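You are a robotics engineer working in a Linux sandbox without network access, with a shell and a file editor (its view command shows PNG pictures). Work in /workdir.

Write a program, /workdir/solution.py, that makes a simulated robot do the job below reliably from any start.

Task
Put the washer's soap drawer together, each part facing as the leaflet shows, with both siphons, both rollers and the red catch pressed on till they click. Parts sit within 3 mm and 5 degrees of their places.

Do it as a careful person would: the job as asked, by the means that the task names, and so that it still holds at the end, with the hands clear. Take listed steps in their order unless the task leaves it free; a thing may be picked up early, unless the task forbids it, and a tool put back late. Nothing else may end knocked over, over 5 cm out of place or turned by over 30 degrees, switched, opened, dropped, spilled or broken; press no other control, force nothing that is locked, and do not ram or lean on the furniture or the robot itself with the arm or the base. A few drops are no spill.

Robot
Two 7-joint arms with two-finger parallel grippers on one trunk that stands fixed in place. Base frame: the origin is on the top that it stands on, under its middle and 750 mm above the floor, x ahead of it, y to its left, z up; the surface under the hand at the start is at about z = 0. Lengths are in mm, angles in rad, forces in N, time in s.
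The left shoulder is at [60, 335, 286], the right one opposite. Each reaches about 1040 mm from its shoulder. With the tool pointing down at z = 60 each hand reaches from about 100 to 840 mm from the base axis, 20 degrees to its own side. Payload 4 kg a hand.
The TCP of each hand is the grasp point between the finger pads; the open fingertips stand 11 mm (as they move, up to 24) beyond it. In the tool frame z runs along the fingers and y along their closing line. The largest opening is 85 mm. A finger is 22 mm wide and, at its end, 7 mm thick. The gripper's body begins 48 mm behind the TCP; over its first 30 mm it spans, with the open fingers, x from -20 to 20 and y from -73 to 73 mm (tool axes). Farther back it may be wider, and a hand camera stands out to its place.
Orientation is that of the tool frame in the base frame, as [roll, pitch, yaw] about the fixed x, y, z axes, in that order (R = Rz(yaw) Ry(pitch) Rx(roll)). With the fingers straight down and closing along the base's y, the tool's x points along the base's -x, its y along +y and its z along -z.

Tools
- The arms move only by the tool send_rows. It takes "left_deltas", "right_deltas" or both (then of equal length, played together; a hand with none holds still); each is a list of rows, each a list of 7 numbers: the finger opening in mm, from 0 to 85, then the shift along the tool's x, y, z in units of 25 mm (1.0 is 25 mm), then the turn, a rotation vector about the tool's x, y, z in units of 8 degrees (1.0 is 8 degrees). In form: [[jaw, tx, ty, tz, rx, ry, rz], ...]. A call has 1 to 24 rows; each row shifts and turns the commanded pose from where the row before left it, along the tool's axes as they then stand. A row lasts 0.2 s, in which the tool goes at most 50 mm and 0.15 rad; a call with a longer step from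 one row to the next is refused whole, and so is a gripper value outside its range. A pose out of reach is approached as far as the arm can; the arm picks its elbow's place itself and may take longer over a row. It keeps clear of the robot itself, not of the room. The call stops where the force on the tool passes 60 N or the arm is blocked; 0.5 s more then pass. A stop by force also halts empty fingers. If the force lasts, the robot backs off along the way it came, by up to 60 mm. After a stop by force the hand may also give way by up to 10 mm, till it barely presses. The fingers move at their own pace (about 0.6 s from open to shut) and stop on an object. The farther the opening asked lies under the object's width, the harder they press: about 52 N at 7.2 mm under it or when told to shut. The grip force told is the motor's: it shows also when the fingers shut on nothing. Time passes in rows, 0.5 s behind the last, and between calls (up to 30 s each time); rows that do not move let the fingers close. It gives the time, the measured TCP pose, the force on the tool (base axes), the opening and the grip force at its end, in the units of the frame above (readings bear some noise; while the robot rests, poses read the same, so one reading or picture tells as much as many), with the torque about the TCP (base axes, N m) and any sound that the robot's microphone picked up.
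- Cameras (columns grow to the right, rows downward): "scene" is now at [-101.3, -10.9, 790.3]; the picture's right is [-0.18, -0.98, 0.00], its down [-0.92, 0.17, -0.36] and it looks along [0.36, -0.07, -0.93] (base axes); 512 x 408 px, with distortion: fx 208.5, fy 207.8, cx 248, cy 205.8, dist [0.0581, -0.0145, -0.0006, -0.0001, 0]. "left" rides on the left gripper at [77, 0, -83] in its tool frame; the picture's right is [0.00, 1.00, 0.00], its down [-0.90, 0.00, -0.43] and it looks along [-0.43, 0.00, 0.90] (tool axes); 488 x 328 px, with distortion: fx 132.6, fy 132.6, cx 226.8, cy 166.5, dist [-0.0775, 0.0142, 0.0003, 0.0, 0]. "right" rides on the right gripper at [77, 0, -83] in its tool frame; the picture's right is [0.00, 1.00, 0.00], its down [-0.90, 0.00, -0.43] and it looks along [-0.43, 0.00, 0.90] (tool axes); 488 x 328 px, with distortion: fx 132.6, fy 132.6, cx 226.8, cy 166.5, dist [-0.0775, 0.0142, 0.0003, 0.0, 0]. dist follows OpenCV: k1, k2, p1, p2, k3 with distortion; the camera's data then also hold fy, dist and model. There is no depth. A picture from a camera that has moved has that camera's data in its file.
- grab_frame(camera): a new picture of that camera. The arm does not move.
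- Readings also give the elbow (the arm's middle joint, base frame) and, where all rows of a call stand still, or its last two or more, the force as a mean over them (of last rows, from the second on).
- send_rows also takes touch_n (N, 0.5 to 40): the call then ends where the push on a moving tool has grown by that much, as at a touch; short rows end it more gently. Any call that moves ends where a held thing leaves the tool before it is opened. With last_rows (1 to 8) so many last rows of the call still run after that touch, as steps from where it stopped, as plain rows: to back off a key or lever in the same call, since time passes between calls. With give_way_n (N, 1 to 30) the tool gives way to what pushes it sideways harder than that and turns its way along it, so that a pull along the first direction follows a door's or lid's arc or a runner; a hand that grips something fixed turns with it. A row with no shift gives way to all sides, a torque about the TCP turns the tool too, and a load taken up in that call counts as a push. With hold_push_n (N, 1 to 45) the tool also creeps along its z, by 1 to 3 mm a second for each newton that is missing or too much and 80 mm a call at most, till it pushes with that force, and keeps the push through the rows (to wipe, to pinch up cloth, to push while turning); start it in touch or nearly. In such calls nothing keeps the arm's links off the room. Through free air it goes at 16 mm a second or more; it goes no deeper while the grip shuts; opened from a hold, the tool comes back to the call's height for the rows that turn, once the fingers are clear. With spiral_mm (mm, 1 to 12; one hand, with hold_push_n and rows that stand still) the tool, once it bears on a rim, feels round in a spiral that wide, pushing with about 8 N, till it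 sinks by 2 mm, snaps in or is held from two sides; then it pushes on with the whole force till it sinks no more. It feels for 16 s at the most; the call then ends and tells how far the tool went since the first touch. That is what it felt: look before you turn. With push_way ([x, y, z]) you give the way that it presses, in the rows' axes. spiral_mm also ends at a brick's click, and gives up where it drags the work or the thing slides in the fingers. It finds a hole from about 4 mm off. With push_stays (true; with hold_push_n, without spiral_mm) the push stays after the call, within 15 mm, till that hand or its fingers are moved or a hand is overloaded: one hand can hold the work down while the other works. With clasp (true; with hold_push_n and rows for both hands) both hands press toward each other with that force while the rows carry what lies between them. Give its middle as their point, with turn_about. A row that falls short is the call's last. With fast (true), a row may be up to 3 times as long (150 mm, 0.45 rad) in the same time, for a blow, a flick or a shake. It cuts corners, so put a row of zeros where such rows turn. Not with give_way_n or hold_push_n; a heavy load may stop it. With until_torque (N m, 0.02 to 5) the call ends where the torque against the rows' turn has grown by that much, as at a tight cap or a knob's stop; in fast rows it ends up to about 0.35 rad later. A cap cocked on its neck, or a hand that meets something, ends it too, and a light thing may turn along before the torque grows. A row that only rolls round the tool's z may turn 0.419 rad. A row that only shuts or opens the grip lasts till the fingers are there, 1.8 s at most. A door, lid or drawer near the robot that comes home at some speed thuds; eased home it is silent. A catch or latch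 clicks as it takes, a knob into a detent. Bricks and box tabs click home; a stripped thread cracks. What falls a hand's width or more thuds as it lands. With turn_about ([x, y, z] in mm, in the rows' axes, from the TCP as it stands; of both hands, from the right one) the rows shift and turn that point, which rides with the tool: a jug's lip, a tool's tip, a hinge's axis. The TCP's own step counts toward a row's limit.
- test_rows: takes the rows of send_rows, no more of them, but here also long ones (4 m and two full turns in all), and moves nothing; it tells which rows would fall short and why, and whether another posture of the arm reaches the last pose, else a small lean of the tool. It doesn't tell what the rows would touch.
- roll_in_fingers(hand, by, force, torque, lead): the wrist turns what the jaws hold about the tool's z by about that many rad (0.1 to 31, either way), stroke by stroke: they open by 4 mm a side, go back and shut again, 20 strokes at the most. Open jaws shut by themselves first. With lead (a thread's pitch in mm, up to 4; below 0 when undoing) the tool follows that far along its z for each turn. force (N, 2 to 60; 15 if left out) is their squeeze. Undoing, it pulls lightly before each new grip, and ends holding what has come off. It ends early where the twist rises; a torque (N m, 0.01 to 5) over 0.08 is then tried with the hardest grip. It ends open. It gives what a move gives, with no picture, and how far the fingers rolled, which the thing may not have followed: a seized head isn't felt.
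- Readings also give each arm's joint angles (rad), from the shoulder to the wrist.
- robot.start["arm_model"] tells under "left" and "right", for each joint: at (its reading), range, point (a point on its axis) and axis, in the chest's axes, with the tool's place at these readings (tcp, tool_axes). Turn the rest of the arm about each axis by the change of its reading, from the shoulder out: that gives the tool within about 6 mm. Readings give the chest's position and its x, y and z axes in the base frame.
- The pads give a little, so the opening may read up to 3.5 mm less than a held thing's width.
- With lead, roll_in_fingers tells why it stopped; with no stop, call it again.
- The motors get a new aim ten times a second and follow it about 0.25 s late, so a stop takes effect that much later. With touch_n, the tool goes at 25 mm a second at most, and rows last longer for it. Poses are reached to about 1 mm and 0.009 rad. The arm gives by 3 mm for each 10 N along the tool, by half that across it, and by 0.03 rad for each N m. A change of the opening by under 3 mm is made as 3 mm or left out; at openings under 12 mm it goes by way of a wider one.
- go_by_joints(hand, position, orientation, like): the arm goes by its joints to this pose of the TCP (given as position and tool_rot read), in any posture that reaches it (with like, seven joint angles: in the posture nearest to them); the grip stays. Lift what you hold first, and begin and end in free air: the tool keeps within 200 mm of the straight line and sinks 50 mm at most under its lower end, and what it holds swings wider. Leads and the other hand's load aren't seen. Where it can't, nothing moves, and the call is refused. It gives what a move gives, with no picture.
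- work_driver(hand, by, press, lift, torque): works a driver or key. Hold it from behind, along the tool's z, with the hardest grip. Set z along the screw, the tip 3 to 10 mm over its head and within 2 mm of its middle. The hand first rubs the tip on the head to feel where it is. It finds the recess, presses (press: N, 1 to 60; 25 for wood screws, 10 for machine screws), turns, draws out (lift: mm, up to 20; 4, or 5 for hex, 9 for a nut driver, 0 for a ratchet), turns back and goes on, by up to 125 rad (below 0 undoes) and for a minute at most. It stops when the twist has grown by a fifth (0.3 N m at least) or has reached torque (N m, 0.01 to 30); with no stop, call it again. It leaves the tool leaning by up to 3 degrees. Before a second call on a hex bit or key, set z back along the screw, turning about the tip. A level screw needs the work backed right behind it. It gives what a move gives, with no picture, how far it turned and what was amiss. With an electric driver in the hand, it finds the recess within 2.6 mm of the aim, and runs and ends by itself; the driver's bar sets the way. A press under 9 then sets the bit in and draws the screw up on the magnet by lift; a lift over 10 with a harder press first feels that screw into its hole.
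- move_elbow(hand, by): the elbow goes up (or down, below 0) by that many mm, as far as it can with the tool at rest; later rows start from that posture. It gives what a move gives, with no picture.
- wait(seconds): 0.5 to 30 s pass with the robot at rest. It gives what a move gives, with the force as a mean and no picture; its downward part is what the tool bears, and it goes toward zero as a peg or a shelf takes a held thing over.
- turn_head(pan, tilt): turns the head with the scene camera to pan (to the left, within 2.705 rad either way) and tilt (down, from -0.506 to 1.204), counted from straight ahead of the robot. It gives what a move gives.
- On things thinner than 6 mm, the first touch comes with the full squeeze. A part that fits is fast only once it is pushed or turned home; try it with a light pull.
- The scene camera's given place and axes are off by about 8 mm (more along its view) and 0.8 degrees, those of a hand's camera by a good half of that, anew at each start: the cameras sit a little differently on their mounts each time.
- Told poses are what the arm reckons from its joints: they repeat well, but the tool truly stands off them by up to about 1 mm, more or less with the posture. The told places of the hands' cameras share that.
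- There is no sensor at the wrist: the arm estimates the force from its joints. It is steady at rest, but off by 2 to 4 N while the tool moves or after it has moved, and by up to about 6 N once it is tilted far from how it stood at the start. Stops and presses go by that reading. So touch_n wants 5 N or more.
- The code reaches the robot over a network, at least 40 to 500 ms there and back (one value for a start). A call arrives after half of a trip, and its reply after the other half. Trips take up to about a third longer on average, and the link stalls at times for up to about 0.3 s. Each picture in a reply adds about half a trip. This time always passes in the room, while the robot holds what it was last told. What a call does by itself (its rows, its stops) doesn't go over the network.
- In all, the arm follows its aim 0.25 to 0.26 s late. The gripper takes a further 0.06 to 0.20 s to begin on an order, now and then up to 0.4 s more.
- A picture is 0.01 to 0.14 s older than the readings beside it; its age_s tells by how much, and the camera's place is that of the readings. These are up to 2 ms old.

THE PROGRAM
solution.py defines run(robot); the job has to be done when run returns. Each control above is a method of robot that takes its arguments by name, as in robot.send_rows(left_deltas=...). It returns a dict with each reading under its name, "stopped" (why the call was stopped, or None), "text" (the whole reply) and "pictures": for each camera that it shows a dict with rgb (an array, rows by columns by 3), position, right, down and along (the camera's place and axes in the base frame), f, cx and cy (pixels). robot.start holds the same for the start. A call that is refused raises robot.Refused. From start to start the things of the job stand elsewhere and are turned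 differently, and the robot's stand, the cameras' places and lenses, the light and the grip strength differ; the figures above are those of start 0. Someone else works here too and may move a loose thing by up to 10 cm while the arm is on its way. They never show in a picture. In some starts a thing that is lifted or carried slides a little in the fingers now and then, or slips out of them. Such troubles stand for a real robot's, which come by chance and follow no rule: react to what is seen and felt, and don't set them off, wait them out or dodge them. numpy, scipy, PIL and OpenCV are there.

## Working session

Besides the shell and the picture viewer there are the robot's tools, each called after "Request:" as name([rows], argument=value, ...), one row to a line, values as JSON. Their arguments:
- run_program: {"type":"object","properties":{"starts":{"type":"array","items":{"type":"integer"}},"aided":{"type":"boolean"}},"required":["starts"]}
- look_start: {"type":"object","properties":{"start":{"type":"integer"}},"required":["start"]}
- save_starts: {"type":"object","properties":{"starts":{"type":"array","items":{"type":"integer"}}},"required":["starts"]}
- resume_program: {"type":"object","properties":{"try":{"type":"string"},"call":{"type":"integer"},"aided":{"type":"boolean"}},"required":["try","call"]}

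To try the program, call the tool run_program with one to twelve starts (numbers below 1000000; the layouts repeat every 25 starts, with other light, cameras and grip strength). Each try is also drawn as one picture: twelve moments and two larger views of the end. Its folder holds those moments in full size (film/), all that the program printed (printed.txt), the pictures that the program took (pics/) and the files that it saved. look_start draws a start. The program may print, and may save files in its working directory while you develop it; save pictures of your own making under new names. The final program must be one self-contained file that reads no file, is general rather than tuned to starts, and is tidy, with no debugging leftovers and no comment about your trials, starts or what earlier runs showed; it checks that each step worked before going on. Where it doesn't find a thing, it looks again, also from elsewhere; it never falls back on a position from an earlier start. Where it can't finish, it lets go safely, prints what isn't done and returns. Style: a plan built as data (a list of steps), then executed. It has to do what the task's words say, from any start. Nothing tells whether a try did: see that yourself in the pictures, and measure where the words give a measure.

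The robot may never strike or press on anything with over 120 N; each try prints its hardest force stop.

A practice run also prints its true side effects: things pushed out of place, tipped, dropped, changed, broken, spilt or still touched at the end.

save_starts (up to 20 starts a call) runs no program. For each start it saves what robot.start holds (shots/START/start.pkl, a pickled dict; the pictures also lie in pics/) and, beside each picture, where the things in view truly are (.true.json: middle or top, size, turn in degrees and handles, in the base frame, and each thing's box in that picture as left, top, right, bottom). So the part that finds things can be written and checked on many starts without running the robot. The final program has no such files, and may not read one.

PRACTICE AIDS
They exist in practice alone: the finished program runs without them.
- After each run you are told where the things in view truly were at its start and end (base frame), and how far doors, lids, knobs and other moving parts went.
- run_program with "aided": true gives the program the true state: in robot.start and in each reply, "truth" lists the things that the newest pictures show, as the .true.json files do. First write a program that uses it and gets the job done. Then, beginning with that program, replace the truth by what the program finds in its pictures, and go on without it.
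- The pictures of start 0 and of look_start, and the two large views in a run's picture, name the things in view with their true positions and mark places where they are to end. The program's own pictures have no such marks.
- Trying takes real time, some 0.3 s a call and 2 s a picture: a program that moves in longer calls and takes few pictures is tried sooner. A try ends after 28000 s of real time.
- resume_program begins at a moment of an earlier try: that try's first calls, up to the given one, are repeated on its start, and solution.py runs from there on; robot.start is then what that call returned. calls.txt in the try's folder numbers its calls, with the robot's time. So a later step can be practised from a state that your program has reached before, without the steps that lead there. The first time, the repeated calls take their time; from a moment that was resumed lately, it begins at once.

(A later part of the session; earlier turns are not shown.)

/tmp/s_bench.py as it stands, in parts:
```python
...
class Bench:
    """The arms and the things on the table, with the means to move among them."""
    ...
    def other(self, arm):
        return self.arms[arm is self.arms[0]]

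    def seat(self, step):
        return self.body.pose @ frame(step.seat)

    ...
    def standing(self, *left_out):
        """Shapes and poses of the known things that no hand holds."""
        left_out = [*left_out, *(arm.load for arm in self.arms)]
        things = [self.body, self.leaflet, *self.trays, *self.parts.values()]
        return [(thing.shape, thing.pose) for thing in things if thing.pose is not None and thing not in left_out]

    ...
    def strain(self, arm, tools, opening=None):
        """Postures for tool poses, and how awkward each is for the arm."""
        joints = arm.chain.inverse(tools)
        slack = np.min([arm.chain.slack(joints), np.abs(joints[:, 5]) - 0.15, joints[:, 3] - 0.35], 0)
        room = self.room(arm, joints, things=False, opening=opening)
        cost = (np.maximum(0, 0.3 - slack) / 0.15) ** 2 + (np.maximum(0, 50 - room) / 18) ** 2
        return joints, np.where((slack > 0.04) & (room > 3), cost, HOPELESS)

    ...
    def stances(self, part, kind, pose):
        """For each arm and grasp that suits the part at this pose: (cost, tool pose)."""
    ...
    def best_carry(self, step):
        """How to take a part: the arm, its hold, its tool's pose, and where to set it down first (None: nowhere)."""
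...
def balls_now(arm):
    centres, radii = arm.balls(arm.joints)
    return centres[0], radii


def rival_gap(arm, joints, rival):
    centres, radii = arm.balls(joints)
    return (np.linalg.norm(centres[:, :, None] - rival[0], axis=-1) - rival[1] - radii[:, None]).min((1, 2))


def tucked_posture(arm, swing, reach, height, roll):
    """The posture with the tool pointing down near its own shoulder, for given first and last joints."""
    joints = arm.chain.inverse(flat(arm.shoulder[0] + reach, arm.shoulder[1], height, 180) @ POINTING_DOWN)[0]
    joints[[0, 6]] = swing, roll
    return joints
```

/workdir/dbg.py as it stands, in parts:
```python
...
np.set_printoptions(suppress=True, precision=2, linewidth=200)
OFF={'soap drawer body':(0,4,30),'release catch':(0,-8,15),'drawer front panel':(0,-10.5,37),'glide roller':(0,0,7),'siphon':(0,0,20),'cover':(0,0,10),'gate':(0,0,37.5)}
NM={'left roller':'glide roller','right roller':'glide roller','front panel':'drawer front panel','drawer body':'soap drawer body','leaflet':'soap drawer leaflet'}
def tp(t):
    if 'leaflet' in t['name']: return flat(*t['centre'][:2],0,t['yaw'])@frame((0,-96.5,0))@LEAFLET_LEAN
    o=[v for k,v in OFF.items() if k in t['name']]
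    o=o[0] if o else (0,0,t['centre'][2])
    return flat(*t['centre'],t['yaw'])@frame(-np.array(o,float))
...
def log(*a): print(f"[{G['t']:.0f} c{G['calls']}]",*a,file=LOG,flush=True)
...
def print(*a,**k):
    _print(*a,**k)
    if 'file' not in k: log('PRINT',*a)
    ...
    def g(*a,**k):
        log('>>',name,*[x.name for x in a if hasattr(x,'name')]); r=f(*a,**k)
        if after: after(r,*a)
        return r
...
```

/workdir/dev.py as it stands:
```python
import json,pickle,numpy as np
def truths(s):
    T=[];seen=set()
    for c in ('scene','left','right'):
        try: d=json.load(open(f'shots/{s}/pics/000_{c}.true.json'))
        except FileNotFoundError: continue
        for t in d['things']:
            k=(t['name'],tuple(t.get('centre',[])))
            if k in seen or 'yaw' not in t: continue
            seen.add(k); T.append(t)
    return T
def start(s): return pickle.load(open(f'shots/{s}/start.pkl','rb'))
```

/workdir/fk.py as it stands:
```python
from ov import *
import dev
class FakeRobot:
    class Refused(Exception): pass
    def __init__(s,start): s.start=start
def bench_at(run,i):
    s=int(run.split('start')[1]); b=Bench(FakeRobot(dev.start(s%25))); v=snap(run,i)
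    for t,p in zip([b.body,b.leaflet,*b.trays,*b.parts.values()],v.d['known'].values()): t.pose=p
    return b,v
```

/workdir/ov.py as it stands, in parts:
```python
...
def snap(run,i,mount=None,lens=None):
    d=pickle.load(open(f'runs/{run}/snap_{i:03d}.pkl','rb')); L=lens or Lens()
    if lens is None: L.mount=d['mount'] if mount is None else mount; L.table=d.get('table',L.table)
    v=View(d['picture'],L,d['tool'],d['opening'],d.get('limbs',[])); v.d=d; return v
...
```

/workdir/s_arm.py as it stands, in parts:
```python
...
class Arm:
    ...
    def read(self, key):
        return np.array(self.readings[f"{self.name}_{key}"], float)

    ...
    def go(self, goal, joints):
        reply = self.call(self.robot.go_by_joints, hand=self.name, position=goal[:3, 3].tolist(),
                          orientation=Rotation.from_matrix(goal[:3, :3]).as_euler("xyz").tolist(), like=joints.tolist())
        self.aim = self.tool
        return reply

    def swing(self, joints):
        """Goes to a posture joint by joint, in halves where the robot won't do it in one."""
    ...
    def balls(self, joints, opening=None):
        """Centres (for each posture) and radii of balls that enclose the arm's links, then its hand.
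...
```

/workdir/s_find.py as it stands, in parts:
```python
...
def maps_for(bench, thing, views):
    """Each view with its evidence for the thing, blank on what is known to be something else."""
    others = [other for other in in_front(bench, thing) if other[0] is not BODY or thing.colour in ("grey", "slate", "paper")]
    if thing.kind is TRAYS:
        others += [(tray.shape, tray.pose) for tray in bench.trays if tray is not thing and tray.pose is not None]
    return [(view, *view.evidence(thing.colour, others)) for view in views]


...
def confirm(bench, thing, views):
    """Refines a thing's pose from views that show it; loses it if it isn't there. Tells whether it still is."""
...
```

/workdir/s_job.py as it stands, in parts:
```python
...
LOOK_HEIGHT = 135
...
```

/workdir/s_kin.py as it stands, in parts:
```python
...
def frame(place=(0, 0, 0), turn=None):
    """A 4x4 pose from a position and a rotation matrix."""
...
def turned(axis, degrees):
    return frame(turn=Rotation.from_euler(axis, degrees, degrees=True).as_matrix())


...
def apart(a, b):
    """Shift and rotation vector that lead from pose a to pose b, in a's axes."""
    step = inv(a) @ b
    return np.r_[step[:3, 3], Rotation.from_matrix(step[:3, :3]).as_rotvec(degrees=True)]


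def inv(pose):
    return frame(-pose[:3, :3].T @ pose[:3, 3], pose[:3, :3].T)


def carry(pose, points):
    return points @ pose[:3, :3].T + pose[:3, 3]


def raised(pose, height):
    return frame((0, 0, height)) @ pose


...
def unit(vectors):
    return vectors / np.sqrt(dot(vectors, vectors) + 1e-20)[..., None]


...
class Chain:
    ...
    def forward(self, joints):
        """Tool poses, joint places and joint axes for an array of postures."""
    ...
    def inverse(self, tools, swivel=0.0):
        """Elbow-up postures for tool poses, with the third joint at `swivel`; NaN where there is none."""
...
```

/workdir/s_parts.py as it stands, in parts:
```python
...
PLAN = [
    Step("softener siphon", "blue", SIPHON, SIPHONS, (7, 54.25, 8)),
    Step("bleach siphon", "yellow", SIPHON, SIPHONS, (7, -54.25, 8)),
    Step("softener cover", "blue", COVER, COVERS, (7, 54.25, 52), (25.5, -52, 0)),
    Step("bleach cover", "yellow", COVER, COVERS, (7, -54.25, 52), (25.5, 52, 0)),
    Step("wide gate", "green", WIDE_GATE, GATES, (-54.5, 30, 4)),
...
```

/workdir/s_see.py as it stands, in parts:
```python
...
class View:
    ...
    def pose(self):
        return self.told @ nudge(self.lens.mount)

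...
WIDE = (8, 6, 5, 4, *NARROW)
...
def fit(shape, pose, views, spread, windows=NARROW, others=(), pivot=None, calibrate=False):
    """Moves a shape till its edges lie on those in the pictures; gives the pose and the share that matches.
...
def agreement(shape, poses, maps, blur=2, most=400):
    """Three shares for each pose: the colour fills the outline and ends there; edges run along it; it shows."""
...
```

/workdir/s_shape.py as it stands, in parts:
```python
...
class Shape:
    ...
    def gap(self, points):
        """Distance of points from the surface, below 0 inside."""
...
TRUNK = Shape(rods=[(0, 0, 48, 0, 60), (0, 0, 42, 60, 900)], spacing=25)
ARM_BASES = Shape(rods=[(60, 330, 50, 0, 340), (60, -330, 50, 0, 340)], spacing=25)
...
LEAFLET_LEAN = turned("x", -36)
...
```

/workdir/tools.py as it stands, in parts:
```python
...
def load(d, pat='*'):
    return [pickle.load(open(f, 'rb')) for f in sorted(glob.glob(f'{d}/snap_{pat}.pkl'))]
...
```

```bash
cd /workdir && head -30 runs/019_start14/log.txt | cut -c1-190; echo; grep -m1 -B9 -A8 REFUSED runs/019_start15/log.txt | cut -c1-150;  echo; grep -m1 -B3 -A6 REFUSED runs/019_start19/log.txt | cut -c1-150; sed -n '223,228p' runs/019_start15/calls.txt | cut -c1-330; sed -n '30,36p' runs/019_start19/calls.txt | cut -c1-330
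```

```text
[0 c0] locate drawer body ok v[0, 1] sup 0.49 col 0.23 lin 0.42 shown 0.90 [ 256.9 -114.     0.   147.4    0. ] err [ 6.  -1.7  0.  -0.   0.  -0.6] tilt 0 <<<<
[0 c0] locate leaflet ok v[0, 1] sup 0.57 col 0.58 lin 0.26 shown 0.88 [ 328.1 -640.2    0.   -58.3   36. ] err [477.2 -86.9 -63.1  -0.  -18.6  31.7] tilt 0
[0 c0] >> calibrate left
[0 c0] >> look_round left
[0 c0] >> look_round
[0 c0] >> look_round
[0 c0] >> look_round
[0 c0] >> look_round
[0 c0] >> look_round
[0 c0] >> look_round
[7 c1]    rJ  at [ 244.3 -566.3  260. ] F [ 1.  -1.4 -0.3] w 85.3 g 0.1 
[21 c2]    rJ  at [ 341.3 -556.1  200.1] F [ 1.2 -0.8  0.8] w 85.3 g 0.1 
[29 c4]    rJ  at [ 318.5 -555.5  199.9] F [-0.2 -2.  -1.4] w 85.3 g 0.0 
[34 c6]    rJ  at [ 327.8 -571.6  199.8] F [-0.8  0.  -0.7] w 85.3 g 0.0 
[34 c7] locate drawer body ok v[2, 3, 4] sup 0.89 col -0.51 lin 0.37 shown 0.30 [ 270.2 -119.2    0.   148.     0. ] err [-8.1 -4.3  0.  -0.  -0.  -0. ] tilt 0 <<<<
[34 c7] >> look_round left
[34 c7] >> look_round
[34 c7] >> look_round
[34 c7] >> look_round
[34 c7] >> look_round
[34 c7] >> look_round
[34 c7] >> look_round
[49 c8]    rJ  at [ 341.  -556.   199.7] F [ 0.6 -2.1 -0.5] w 85.3 g 0.2 
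[57 c10]    rJ  at [ 318.8 -556.   200.2] F [ 0.2 -0.5 -0.3] w 85.3 g 0.1 
[63 c12]    rJ  at [ 327.4 -571.8  199.8] F [ 0.6 -1.5 -0.2] w 85.3 g 0.0 
[63 c13] locate drawer body ok v[5, 6, 7] sup 0.39 col -0.13 lin 0.38 shown 0.26 [ 292.1 -398.1    0.   -92.7    0. ] err [-174.3  220.6    0.     0.     0.   119.3] tilt 0 <<<<
[63 c13] >> look_round left
[63 c13] Traceback (most recent call last):
  File "solution.py", line 1541, in run
    try: _run(robot)

[497 c216]    rJ  at [391.2 -31.1  71. ] F [ 1.9 -0.4  2.9] w 23.1 g 50.9 
[498 c217]    r  at [391.2 -31.   71. ] F [1.7 0.  2.3] w 33.3 g 0.1 
[500 c218]    r  at [391.2 -30.9 101.8] F [ 0.  -1.5  0.9] w 33.3 g 0.1 
[502 c220]    r  at [390.7 -31.4 121.8] F [ 0.1 -1.8 -0.5] w 33.3 g 0.1 
[503 c221]    r  at [390.4 -31.6 184.4] F [ 0.6 -0.9  0.1] w 33.3 g 0.1 
[503 c222] >> check_seat left roller
[503 c222] confirm drawer body ok v[63, 64] sup 0.94 col 0.99 lin 0.72 shown 0.41 [ 269.2 -101.6    0.   -88.4    0. ] err [-1.6  0.2  0.   0.  -0.  -
[503 c222] >> take right roller
[513 c223]    rJ  at [ 113.4 -522.5  340.3] F [ 1.9 -1.9  0.3] w 33.3 g 0.0 
[513 c224]   REFUSED Refused('it found no way there; nothing moved')
[516 c225]    lJ  at [376.8 -53.2 309.4] F [-0.5 -0.7  0.8] w 12.9 g 0.1 
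[516 c226]   REFUSED Refused('it found no way there; nothing moved')
[519 c227]    lJ  at [ 312.7 -247.3  237.9] F [-0.7 -0.3 -0.5] w 12.9 g 0.1 
[519 c228]   REFUSED Refused('it found no way there; nothing moved')
[519 c228] PRINT right roller: the left arm can't get there (it found no way there; nothing moved)
[519 c228] >> take right roller
[519 c229]   REFUSED Refused('it found no way there; nothing moved')
[519 c229] PRINT right roller: the left arm can't get there (it found no way there; nothing moved)

[126 c29] locate right roller ok v[4, 6, 8] sup 0.94 col 1.06 lin 0.48 shown 0.65 [ 237.6 -513.4    0.   118.6    0. ] err [ 0.7 -0.2  0.  -0.   0.  -
[126 c29] >> take softener siphon
[163 c30]    lJ  at [254.  380.3 340.2] F [ 2.2  0.  -0.5] w 85.2 g 0.1 
[163 c31]   REFUSED Refused('it found no way there; nothing moved')
[167 c32]    rJ  at [ 412.8 -106.8  201.4] F [-0.7 -1.6  1. ] w 85.2 g 0.1 
[167 c33]   REFUSED Refused('it found no way there; nothing moved')
[169 c34]    rJ  at [339.4  91.5 176.1] F [-0.2  1.   0.1] w 85.2 g 0.0 
[169 c35]   REFUSED Refused('it found no way there; nothing moved')
[169 c35] PRINT softener siphon: the right arm can't get there (it found no way there; nothing moved)
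[169 c35] >> take softener siphon
223 512.6 s go_by_joints
224 516.5 s go_by_joints
225 518.8 s go_by_joints
226 534.0 s go_by_joints
227 534.4 s grab_frame
228 536.3 s send_rows
30 163.3 s go_by_joints
31 166.6 s go_by_joints
32 169.1 s go_by_joints
33 178.9 s go_by_joints
34 190.9 s go_by_joints
35 191.2 s grab_frame
36 193.2 s send_rows
```

```bash
cd /workdir && cat > c5.py <<'E'
from fk import *
import re
def rep(b,arm,tool,txt):
    j=arm.chain.inverse(tool); c,r=arm.balls(j,30); g=TRUNK.gap(c[0])-r; ga=(ARM_BASES.gap(c[0])-r)[8:]
    _,cor,_=arm.chain.forward(j)
    print(txt,arm.name,tool[:3,3].round(),'j',j[0],'trunk',g.min().round(),g.argmin(),'base',ga.min().round(),'elbow',cor[0,3].round(),'wrist',cor[0,5].round())
for run,i,k,done in (('019_start15',64,7,7),('019_start19',15,0,0)):
    b,v=bench_at(run,i)
    if k==0:
        b,v=bench_at(run,16)
    st=PLAN[k]; b.seated=PLAN[:done]; part=b.parts[st]
    ta,pu=b.stances(part,st.kind,part.pose),b.stances(part,st.kind,b.seat(st))
    print([(k[0].name,k[1].depth,k[2],round(ta[k][0],1),round(pu[k][0],1)) for k in ta if k in pu])
    arm,hold,tool,spot=b.best_carry(st); rep(b,arm,tool,'pick')
    above = raised(tool, max(LOOK_HEIGHT - tool[2, 3], hold.depth + 25))
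    for side in (1,-1):
        options = np.array([frame(side * shift * unit(tool[:3, 1] * (1, 1, 0))) @ above for shift in (75, 40, 15)])
        rep(b,arm,options[(b.strain(arm, options)[1] + (0, 4, 12)).argmin()],'aside')
R=[]
for f in glob.glob('runs/01[89]_*/snap_*.pkl'):
    d=pickle.load(open(f,'rb')); arm=b.arms[d['hand']=='right']
    j=arm.chain.inverse(d['tool']); 
    if np.isnan(j).any(): continue
    c,r=arm.balls(j,30); R.append(((TRUNK.gap(c[0])-r).min(),abs(j[0,0]),*d['tool'][:3,3],d['hand']=='right'))
R=np.array(R); print(R[np.argsort(R[:,0])[:10]])
print(b.arms[0].chain.limits.T)
for s in range(25):
    T={t['name']:t for t in dev.truths(s)}
    if 'soap drawer leaflet' in T:
        lf=tp(T['soap drawer leaflet'])@inv(LEAFLET_LEAN); print(carry(inv(lf),np.array(T['soap drawer body']['centre']))[:2].round(),end='')
E
OMP_NUM_THREADS=1 python c5.py
```

```text
[('left', 4.8, 20, np.float64(6.4), np.float64(4.8)), ('left', 4.8, -20, np.float64(6.4), np.float64(4.5)), ('left', 4.8, 30, np.float64(8.2), np.float64(8.1)), ('left', 4.8, -30, np.float64(8.2), np.float64(8.1))]
pick left [ 196. -419.   39.] j [ 1.29  1.18  0.    0.78 -0.29  0.94  0.89] trunk 60.0 2 base 42.0 elbow [171. -42. 448.] wrist [ 244. -324.  330.]
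aside left [ 183. -412.  135.] j [ 1.31  1.04  0.    0.76 -0.26  1.09  0.82] trunk 57.0 2 base 27.0 elbow [159. -20. 498.] wrist [ 231. -317.  426.]
aside left [ 232. -437.  135.] j [ 1.25  1.21  0.    0.4  -0.25  1.3   0.83] trunk 72.0 2 base 82.0 elbow [188. -42. 436.] wrist [ 280. -342.  426.]
[('left', 20, 20, np.float64(3.2), np.float64(2.8)), ('left', 20, -20, np.float64(4.8), np.float64(2.8)), ('right', 20, 0, np.float64(0.2), np.float64(1.0)), ('right', 20, 10, np.float64(0.5), np.float64(1.0)), ('right', 20, -10, np.float64(0.5), np.float64(1.6)), ('right', 20, 20, np.float64(2.0), np.float64(2.8)), ('right', 20, -20, np.float64(2.0), np.float64(5.2))]
pick right [181. 211.  48.] j [ 1.35  0.85  0.    1.43 -0.    0.86  2.43] trunk 43.0 3 base 50.0 elbow [135. -22. 563.] wrist [181. 211. 357.]
aside right [157. 244. 135.] j [ 1.4   0.79  0.    1.23 -0.    1.12  2.37] trunk 27.0 3 base 12.0 elbow [116. -36. 582.] wrist [157. 244. 445.]
aside right [225. 151. 135.] j [ 1.24  0.64  0.    1.54 -0.    0.96  2.54] trunk 76.0 4 base 124.0 elbow [147. -95. 624.] wrist [225. 151. 445.]
[[  15.17    1.43  111.    147.2   135.      1.  ]
 [  18.54    1.43  144.    257.1   134.7     1.  ]
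 [  19.79    1.41  129.6   111.    135.1     1.  ]
 [  20.04    1.42  109.4   148.3    62.8     1.  ]
 [  21.11    1.41  140.8   175.2   135.3     1.  ]
 [  21.82    1.41  141.6   188.7   135.3     1.  ]
 [  23.26    1.4   127.9    75.    135.4     1.  ]
 [  25.96    1.3    94.6   -13.9   135.3     1.  ]
 [  26.56    1.42  147.8  -242.6   184.9     0.  ]
 [  27.81    1.4   166.    282.3   134.8     1.  ]]
[[-3.05 -2.2  -3.05  0.03 -3.05 -2.04 -3.05]
 [ 3.05  2.2   3.05  2.53  3.05  2.04  3.05]]
[  34. -228.][  66. -184.][  -6. -194.][  42. -178.][  30. -197.][ 100. -178.][  18. -200.][  21. -165.][  64. -182.][ -17. -192.][  40. -172.][  28. -215.][  20. -175.][ -22. -205.][ -41. -176.][ -41. -160.][   8. -208.][  84. -174.][  43. -201.][  47. -192.][ -53. -180.][ -68. -176.][  44. -194.][ -38. -176.][  30. -206.]
```

```bash
cd /workdir && cat s_kin.py s_shape.py s_see.py s_parts.py s_arm.py s_bench.py > solution.py && cat >> solution.py <<'E'
np.set_printoptions(suppress=True,precision=2)
def run(robot):
    b=Bench(robot); L,R=b.arms
    out=open('log.txt','w')
    def probe(arm,j,txt):
        tool=arm.chain.forward(j)[0][0]
        step=apart(arm.tool,tool)
        row=[[85,*map(float,step[:3]/25),*map(float,step[3:]/8)]]
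        r=robot.test_rows(**{arm.name+'_deltas':row})
        c,rad=arm.balls(j)
        try: arm.go(tool,j); ok='OK'
        except robot.Refused as e: ok='REFUSED'
        print(txt,ok,'rival',rival_gap(arm,j,balls_now(b.other(arm)))[0].round(),'trunk',(TRUNK.gap(c[0])-rad).min().round(),'base',(ARM_BASES.gap(c[0])-rad)[8:].min().round(),'|',r['text'][:330].replace('\n',' '),file=out,flush=True)
        return ok=='OK'
    for arm,idle,goal in ((R,L,np.array([1.4,.79,0,1.23,0,1.12,2.37])),(L,R,np.array([1.31,1.04,0,.76,-.26,1.09,.82]))):
        outward=np.sign(idle.shoulder[1]*idle.chain.axes[0,2])
        home=arm.joints
        for ang,reach in ((15,200),(75,200),(120,200),(60,350),(90,350)):
            idle.swing(tucked_posture(idle,outward*np.radians(ang),reach,340,0))
            mid=goal.copy(); mid[0]=.9; arm.swing(mid)
            probe(arm,goal,f'{arm.name} berth {ang} {reach}')
            arm.swing(mid); arm.swing(home)
        idle.swing(tucked_posture(idle,0,350,340,0))
E
```

```text
(no output)
```

Request:
run_program(starts=[19], aided=true)

```text
start 19: the program crashed; ended at 91 s after 33 calls; force stops 1, the hardest at 71 N; side effects: soap drawer leaflet is still touched; picture: runs/020_start19/film.png
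truly, at the start (base frame, mm): soap drawer body middle [240.0, -82.0, 30.0], turned -126.0 degrees; softener cover middle [286.0, 281.0, 20.0], turned -90.0 degrees; bleach cover middle [257.0, 172.0, 21.0], turned 175.0 degrees; wide gate middle [369.0, 221.0, 42.0], turned -86.0 degrees; narrow gate middle [363.0, 313.0, 42.0], turned -86.0 degrees; drawer front panel middle [270.0, -416.0, 41.0], turned 0.0 degrees; softener siphon middle [181.0, 211.0, 24.0], turned -86.0 degrees; bleach siphon middle [175.0, 301.0, 24.0], turned -86.0 degrees; glide roller middle [238.0, -514.0, 7.0], turned 134.0 degrees; glide roller middle [265.0, -325.0, 11.0], turned -90.0 degrees; release catch middle [342.0, -325.0, 19.0], turned -90.0 degrees; soap drawer leaflet middle [526.0, -20.0, 133.0], turned -87.0 degrees; soap drawer trim tray middle [270.0, -380.0, 6.0], turned -90.0 degrees
truly, at the end (base frame, mm): soap drawer body middle [225.0, -83.0, 30.0], turned -127.0 degrees; softener cover middle [286.0, 281.0, 20.0], turned -90.0 degrees; bleach cover middle [257.0, 172.0, 21.0], turned 175.0 degrees; wide gate middle [369.0, 221.0, 42.0], turned -86.0 degrees; narrow gate middle [363.0, 313.0, 42.0], turned -86.0 degrees; drawer front panel middle [239.0, -427.0, 41.0], turned 1.0 degrees; softener siphon middle [181.0, 211.0, 24.0], turned -86.0 degrees; bleach siphon middle [175.0, 301.0, 24.0], turned -86.0 degrees; glide roller middle [238.0, -514.0, 7.0], turned 134.0 degrees; glide roller middle [232.0, -336.0, 11.0], turned -89.0 degrees; release catch middle [309.0, -335.0, 19.0], turned -89.0 degrees; soap drawer leaflet middle [481.0, -159.0, 133.0], turned -92.0 degrees; soap drawer trim tray middle [238.0, -391.0, 6.0], turned -89.0 degrees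; spray bottle trigger middle [400.0, -699.0, 97.0], turned to -0.0 degrees (shut 0.0, open 20.0)
truly, parts that move: spray bottle trigger turns from 0 (shut) to 20 (open) degrees: -0 at the start, -0 to -0 on the way, -0 at the end
Traceback (most recent call last):
  File "solution.py", line 1085, in run
    mid=goal.copy(); mid[0]=.9; arm.swing(mid)
                                ~~~~~~~~~^^^^^
  File "solution.py", line 809, in swing
    raise Trouble(reply["stopped"])
<run_path>.Trouble: stopped (left hand): the force on the tool passed its limit at 71 N (the readings are from after the stop); the commanded pose is now the measured one
```

```bash
cd /workdir && cat runs/020_start19/log.txt
```

```text
right berth 15 200 REFUSED rival 54.0 trunk 28.0 base 6.0 | every row is in reach
right berth 75 200 REFUSED rival 28.0 trunk 28.0 base 6.0 | every row is in reach
right berth 120 200 REFUSED rival -12.0 trunk 28.0 base 6.0 | right hand would fall short: row 1 (row 1: the arm would meet the other arm; short by 17.0 mm and 0.035 rad; no clear posture reaches the last pose from here; it does with the tool turned by [-0.157, 0.209, 0.0] rad about the base axes)
right berth 60 350 REFUSED rival 41.0 trunk 28.0 base 6.0 | every row is in reach
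right berth 90 350 REFUSED rival 43.0 trunk 28.0 base 6.0 | every row is in reach
```

```bash
cd /workdir && grep -m1 -A32 ">> insert softener cover" runs/019_start2/log.txt | cut -c1-160 | sed 's/; the commanded.*//' ; grep -m1 -A14 ">> insert softener cover" runs/019_start9/log.txt | cut -c1-160| sed 's/; the commanded.*//'; grep -A22 ">> insert release catch" runs/019_start2/log.txt | cut -c1-130 | tail -17
```

```text
[282 c94] >> insert softener cover left
[287 c95]    rJ  at [ 202.1 -470.   339.6] F [-1.4  0.   1.1] w 27.5 g 0.1 
[295 c96]    lJ  at [ 297.1 -247.8  184.8] F [ 0.3 -0.5 -1.5] w 12.2 g 45.5 
[295 c97] confirm drawer body ok v[33] sup 0.92 col 1.50 lin 0.78 shown 0.55 [ 294.3 -193.2    0.  -168.8    0. ] err [-0.   0.1  0.   0.  -0.   0.2] tilt 0
[295 c97] grasp softener cover v33 sup 0.97 [ 0.  -0.2  4.8] -0.0 true [0.3 0.1 2.6] tilt 2
[298 c98]    l {'touch_n': 10} at [ 296.  -247.7  114.2] F [-0.2  0.4  0.8] w 12.2 g 46.0 
[298 c99] confirm drawer body ok v[34] sup 0.88 col 1.50 lin 0.93 shown 0.42 [ 293.8 -193.     0.  -168.7    0. ] err [ 0.4 -0.1  0.   0.  -0.   0.3] tilt 0
[298 c99] grasp softener cover v34 sup 0.95 [-0.4  0.5  1.2] -0.0 true [ 0.3  0.2 -1.6] tilt 7
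[300 c100]    l {'touch_n': 10} at [ 294.9 -247.8  106.1] F [-0.5  1.   1.3] w 12.2 g 46.0 
[301 c101]    l  at [ 295.2 -247.8  105. ] F [-0.6  0.5  1.2] w 12.2 g 45.6 
[302 c102]    l  at [ 295.9 -248.3  105.8] F [-0.8  0.9  0.2] w 12.2 g 45.8 
[303 c103]    l  at [ 295.  -247.7  105.5] F [-0.5  0.6 -0.1] w 12.2 g 45.8 
[304 c104]    l {'touch_n': 7} at [ 295.6 -248.1   98.9] F [0.1 0.7 0.5] w 12.2 g 45.6 
[305 c105]    l {'touch_n': 7} at [ 289.9 -244.6   99.2] F [-0.5  0.4  0.2] w 12.2 g 45.8 
[306 c106]    l {'touch_n': 7} at [ 293.5 -246.2   95.7] F [-0.6  1.5  4.4] w 12.2 g 45.6 
[307 c107]    l {'touch_n': 7} at [ 295.5 -247.4   93.9] F [-0.2  0.1 -0.2] w 12.2 g 46.0 ["stopped in row 3 (left hand): TOUCH
[307 c107] PRINT softener cover: the softener cover doesn't go in
[308 c108]    l  at [ 295.3 -247.3  114.9] F [-1.2  0.3 -1.5] w 12.2 g 45.9 
[310 c109]    l  at [ 294.7 -246.9  185.5] F [-0.2  0.  -1. ] w 12.2 g 45.7 
[310 c109] >> insert softener cover left
[311 c110]    lJ  at [ 297.6 -247.6  184.1] F [-0.2  0.4  0.8] w 12.2 g 46.0 
[311 c111] confirm drawer body ok v[35] sup 0.91 col 1.50 lin 0.90 shown 0.49 [ 294.  -193.     0.  -168.7    0. ] err [ 0.2 -0.1  0.   0.  -0.   0.3] tilt 0
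[311 c111] grasp softener cover v35 sup 0.92 [-0.1  0.5 -0.4] -0.0 true [ 0.7 -0.4 -2. ] tilt 2
[315 c112]    l {'touch_n': 10} at [ 295.8 -248.   115.4] F [ 0.  -1.3  1.4] w 12.2 g 45.9 
[315 c113] confirm drawer body ok v[36] sup 0.87 col 1.50 lin 0.95 shown 0.42 [ 293.9 -193.3    0.  -168.7    0. ] err [ 0.4  0.1  0.   0.  -0.   0.3] tilt 0
[315 c113] grasp softener cover v36 sup 0.91 [-0.4  0.6  0.1] -0.0 true [ 0.1  0.1 -1.4] tilt 6
[316 c114]    l {'touch_n': 10} at [ 295.7 -248.4  105.8] F [ 0.1 -0.2  1.8] w 12.2 g 46.1 
[317 c115]    l {'touch_n': 7} at [ 295.8 -248.4   99. ] F [ 0.  -0.8  2.1] w 12.2 g 44.6 
[318 c116]    l {'touch_n': 7} at [ 289.3 -244.6   99. ] F [ 0.3 -0.2  0.6] w 12.2 g 46.1 
[320 c117]    l {'touch_n': 7} at [ 292.7 -245.2   96.1] F [-0.1 -0.5  2.4] w 12.2 g 45.8 ["stopped in row 2 (left hand): TOUCH
[320 c117] PRINT softener cover: the softener cover doesn't go in
[321 c118]    l  at [ 289.8 -245.1  115.7] F [ 0.   1.2 -0.1] w 12.2 g 45.9 
[322 c119]    l  at [ 289.3 -244.3  185. ] F [ 0.2  0.4 -0.9] w 12.2 g 45.6 
[270 c100] >> insert softener cover right
[273 c101]    rJ  at [ 302.1 -147.9  185.2] F [-1.7  0.8 -0.7] w 12.0 g 48.5 
[273 c102] confirm drawer body ok v[33] sup 0.83 col 1.26 lin 0.68 shown 0.82 [ 353.7 -132.1    0.   114.     0. ] err [-0.2 -1.1  0.  -0.   0.  -0. ] tilt 0
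[273 c102] grasp softener cover v33 sup 0.83 [0.2 0.2 6.9] 0.0 true [0.9 0.3 5.8] tilt 2
[277 c103]    r {'touch_n': 10} at [ 300.3 -144.9  116.5] F [-0.7  0.5 -0.3] w 12.0 g 48.5 
[277 c104] confirm drawer body ok v[34] sup 0.92 col 1.12 lin 0.56 shown 0.76 [ 353.3 -132.     0.   113.9    0. ] err [ 0.1 -0.8  0.  -0.   0.  -0.1] tilt 0
[277 c104] grasp softener cover v34 sup 0.81 [0.2 0.5 0.6] 0.0 true [ 1.   0.9 -0.5] tilt 7
[278 c105]    r {'touch_n': 10} at [ 300.3 -144.8  108. ] F [-0.2  0.3  0.4] w 12.0 g 48.5 
[279 c106]    r {'touch_n': 7} at [ 300.2 -144.9  101.1] F [-0.9  0.8  0.8] w 12.0 g 48.7 
[280 c107]    r {'touch_n': 7} at [ 302.6 -138.6  100.5] F [-1.  -0.3 -0.7] w 12.0 g 49.4 
[281 c108]    r {'touch_n': 7} at [ 302.  -142.9   95.1] F [-0.8  0.9  0.8] w 12.0 g 48.7 
[283 c109]    r {'touch_n': 7} at [ 302.5 -145.1   90.4] F [-0.1 -0.1  0.2] w 12.0 g 49.0 ["stopped in row 2 (right hand): TOUCH
[284 c110]    r  at [ 302.5 -145.    90.3] F [ 0.  -0.3  0.1] w 20.8 g 0.0 
[285 c111]    r  at [ 301.8 -144.5  120.3] F [-1.2 -0.8 -0.9] w 20.8 g 0.0 
[286 c113]    r  at [ 301.6 -144.   140.6] F [ 0.  -1.1 -2.3] w 20.8 g 0.1 
[744 c343] grasp release catch v95 sup 0.76 [-0.3 -0.3  0.7] 0.0 true [ 0.1 -0.6  0.2] tilt 0
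[746 c344]    r {'touch_n': 10} at [ 320.4 -313.8  105.1] F [ 0.8 -0.2  2.9] w 24.0 g 46.1 
[746 c345]    r  at [ 320.8 -312.6  104.6] F [ 0.3 -0.4  2.1] w 24.0 g 45.9 
[747 c346]    r  at [ 320.8 -312.8  104.6] F [ 0.2 -0.4  2.1] w 24.0 g 46.3 
[748 c347]    r  at [ 320.5 -314.   105. ] F [ 0.6 -1.4  1.5] w 24.0 g 45.2 
[750 c348]    r {'touch_n': 7} at [ 320.7 -313.3   89.7] F [-0.5 -0.1  2.8] w 24.0 g 45.4 ["stopped in row 4 (right hand): TOUCH; 
[752 c349]    r {'hold_push_n': 36.32} at [ 321.1 -313.3   89.4] F [-6.2 -0.7 35.9] w 24.0 g 45.7 
[754 c350]    r {'hold_push_n': 7.0} at [ 320.9 -313.    89.7] F [-1.  -0.3  5.7] w 24.0 g 45.7 
[755 c351]    rJ  at [ 320.9 -312.9   89.7] F [-0.7  0.2  3. ] w 24.0 g 46.1 
[756 c352]    r  at [ 320.8 -312.9   89.7] F [-0.7  0.1  2.5] w 32.6 g 0.1 
[758 c353]    r  at [ 321.5 -312.9  120.5] F [-0.5 -0.7  1.3] w 32.6 g 0.0 
[758 c354] >> press release catch right
[759 c355]    r  at [ 321.3 -312.9  120.1] F [-0.6 -0.7  1.2] w 0.0 g 36.6 
[760 c356]    r  at [ 320.6 -313.1  105.6] F [-2.5 -1.6  1.6] w 0.0 g 36.4 
[762 c357]    r {'touch_n': 7} at [ 320.9 -312.6  100.9] F [-1.4 -0.7  1.4] w 0.0 g 37.1 ["stopped in row 2 (right hand): TOUCH; t
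[764 c358]    r {'hold_push_n': 45.0} at [ 321.1 -312.6   99.8] F [-8.2 -2.1 45.1] w 0.0 g 35.8 ['heard: snap']
[766 c359]    r {'hold_push_n': 7.0} at [ 321.1 -312.6   99.9] F [-1.5 -0.9  6.2] w 0.0 g 36.6 
```

```bash
cd /workdir && cat > g2.py <<'E'
from fk import *
import re,collections
R=collections.defaultdict(list); ST={s.name:s for s in PLAN}
for f in sorted(glob.glob('runs/019_*/log.txt')):
    run=f.split('/')[1]; log=open(f).read(); done=[]
    for m in re.finditer(r'check_seat (.*)\n.*confirm drawer body ok v\[(\d+), (\d+)\]',log):
        st=ST[m.group(1)]; b,v=bench_at(run,int(m.group(3))); vs=[snap(run,int(m.group(2))),v]; done.append(st); b.seated=list(done)
        confirm(b,b.body,vs); part=b.parts[st]; others=b.standing(part,*b.trays)
        def test(pose):
            p,s=fit(st.shape,pose,vs,np.array([3,3,3,4,4,4.]),WIDE[3:],others,pose@frame(st.shape.middle))
            mid=frame(st.shape.middle); e=apart(pose@mid,p@mid)
            c,l,sh=(x[0] for x in agreement(st.shape,p[None],maps_for(b,part,vs)))
            _,s0=fit(st.shape,pose,vs,np.array([.7,.7,.7,.5,.5,.5]),(1.5,1.5),others,pose@frame(st.shape.middle))
            return s,s0,np.linalg.norm(e[:2]),abs(e[2]),np.linalg.norm(e[3:5]),c/max(sh,.01),sh
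        k=st.name.split()[-1]; seat=b.seat(st)
        R[k,'ok'].append(test(seat))
        R[k,'z8'].append(test(raised(seat,-8)))
        R[k,'y7'].append(test(seat@frame((0,7,0))))
        R[k,'t9'].append(test(seat@turned('x',9)))
for k,r in sorted(R.items()):
    r=np.array(r); print(f'{k[0]:7s}',k[1],len(r),' '.join(f'{n} {a:.2f}/{m:.2f}/{z:.2f}' for n,a,m,z in zip(('s','s0','xy','z','tilt','col','sh'),r.min(0),np.median(r,0),r.max(0))))
E
OMP_NUM_THREADS=1 python g2.py
```

```text
catch   ok 11 s 0.76/0.84/0.90 s0 0.72/0.81/0.88 xy 0.40/0.75/1.37 z 0.02/1.41/2.53 tilt 0.60/2.26/3.80 col 0.68/0.80/0.90 sh 0.54/0.58/0.95
catch   t9 11 s 0.63/0.80/0.87 s0 0.55/0.62/0.73 xy 0.47/1.76/2.97 z 0.02/0.82/1.91 tilt 2.85/7.33/9.41 col 0.63/0.77/0.92 sh 0.50/0.57/0.95
catch   y7 11 s 0.36/0.54/0.66 s0 0.36/0.51/0.68 xy 0.06/0.65/2.26 z 0.11/1.22/3.40 tilt 2.13/7.52/9.61 col 0.46/0.55/0.63 sh 0.68/0.76/1.00
catch   z8 11 s 0.55/0.65/0.85 s0 0.48/0.54/0.61 xy 0.68/1.44/3.06 z 1.63/3.75/4.65 tilt 1.27/3.13/4.94 col 0.44/0.66/0.87 sh 0.59/0.65/1.00
cover   ok 21 s 0.76/0.83/0.99 s0 0.75/0.85/0.98 xy 0.27/0.69/1.27 z 0.03/0.78/2.84 tilt 0.28/1.97/3.36 col 1.18/1.50/1.50 sh 0.64/0.73/0.88
cover   t9 21 s 0.75/0.86/0.97 s0 0.53/0.71/0.81 xy 1.20/1.99/4.67 z 0.04/1.48/5.30 tilt 1.98/4.65/7.67 col 1.25/1.50/1.50 sh 0.60/0.73/0.89
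cover   y7 21 s 0.42/0.61/0.72 s0 0.31/0.51/0.66 xy 0.32/1.68/3.76 z 0.02/1.01/3.60 tilt 0.57/2.05/7.39 col 0.84/1.10/1.26 sh 0.58/0.72/0.92
cover   z8 21 s 0.57/0.81/0.98 s0 0.41/0.58/0.72 xy 0.40/1.31/3.37 z 1.84/5.07/6.36 tilt 0.23/1.56/4.06 col 1.00/1.41/1.50 sh 0.66/0.74/0.88
gate    ok 22 s 0.62/0.89/0.99 s0 0.71/0.89/0.99 xy 0.04/0.36/1.10 z 0.00/0.30/1.00 tilt 0.15/0.64/1.09 col 0.00/0.23/0.67 sh 0.00/0.48/1.00
gate    t9 22 s 0.15/0.36/0.74 s0 0.13/0.25/0.47 xy 0.09/1.55/2.62 z 0.04/0.22/1.19 tilt 0.30/1.18/2.83 col -0.28/0.00/0.11 sh 0.00/0.42/0.90
gate    y7 22 s 0.30/0.52/0.79 s0 0.14/0.37/0.53 xy 0.23/1.60/3.03 z 0.01/0.13/0.56 tilt 0.25/1.24/4.28 col -0.49/-0.09/0.00 sh 0.00/0.40/1.00
gate    z8 22 s 0.66/0.88/0.97 s0 0.49/0.87/0.92 xy 0.41/1.55/1.94 z 0.04/0.95/1.93 tilt 0.71/1.61/2.55 col 0.00/0.18/0.66 sh 0.00/0.50/1.00
panel   ok 11 s 0.80/0.87/0.96 s0 0.59/0.74/0.85 xy 0.47/1.51/2.77 z 0.39/1.41/3.41 tilt 0.48/1.54/2.89 col 0.80/0.96/1.12 sh 0.73/0.83/0.87
panel   t9 11 s 0.38/0.52/0.58 s0 0.30/0.35/0.54 xy 0.82/1.83/2.75 z 0.53/1.11/3.57 tilt 0.68/1.64/2.89 col 0.27/0.56/1.01 sh 0.66/0.82/0.89
panel   y7 11 s 0.21/0.35/0.49 s0 0.16/0.28/0.36 xy 0.59/2.10/4.44 z 0.01/0.80/3.11 tilt 0.34/0.92/2.38 col 0.23/0.40/0.72 sh 0.60/0.69/0.80
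panel   z8 11 s 0.76/0.88/0.96 s0 0.49/0.62/0.76 xy 0.60/1.70/2.86 z 6.97/8.52/10.62 tilt 0.44/1.48/3.01 col 0.78/0.93/1.06 sh 0.73/0.84/0.87
roller  ok 21 s 0.77/0.88/0.94 s0 0.77/0.86/0.96 xy 0.13/0.34/1.31 z 0.04/0.35/2.57 tilt 0.27/0.78/1.83 col 0.59/0.82/1.37 sh 0.61/1.00/1.00
roller  t9 21 s 0.72/0.86/0.93 s0 0.66/0.75/0.85 xy 0.39/1.39/1.62 z 0.01/0.82/2.10 tilt 0.75/2.58/8.31 col 0.61/0.79/1.42 sh 0.63/1.00/1.00
roller  y7 21 s 0.43/0.53/0.62 s0 0.38/0.47/0.55 xy 0.18/0.98/2.07 z 0.16/1.19/5.84 tilt 0.97/2.63/6.90 col 0.23/0.45/0.75 sh 0.41/1.00/1.00
roller  z8 21 s 0.47/0.61/0.97 s0 0.40/0.55/0.68 xy 0.18/1.78/2.65 z 0.08/1.14/3.80 tilt 0.22/1.41/4.77 col 0.49/0.67/1.15 sh 0.76/1.00/1.00
siphon  ok 21 s 0.89/0.96/1.00 s0 0.82/0.96/0.99 xy 0.58/1.34/2.89 z 0.01/1.22/2.90 tilt 0.13/1.22/3.41 col 0.23/0.56/0.85 sh 1.00/1.00/1.00
siphon  t9 21 s 0.56/0.86/1.00 s0 0.23/0.41/0.57 xy 1.95/2.98/4.94 z 0.04/0.36/1.91 tilt 2.09/7.40/9.98 col 0.22/0.53/0.85 sh 1.00/1.00/1.00
siphon  y7 21 s 0.29/0.47/0.91 s0 0.12/0.30/0.63 xy 0.15/2.93/6.05 z 0.01/0.40/1.80 tilt 0.39/2.58/6.31 col 0.13/0.41/0.67 sh 0.96/1.00/1.00
siphon  z8 21 s 0.71/0.85/0.97 s0 0.54/0.68/0.85 xy 0.21/0.71/1.97 z 0.26/3.07/7.33 tilt 0.44/1.74/4.27 col 0.14/0.37/0.72 sh 1.00/1.00/1.00
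```

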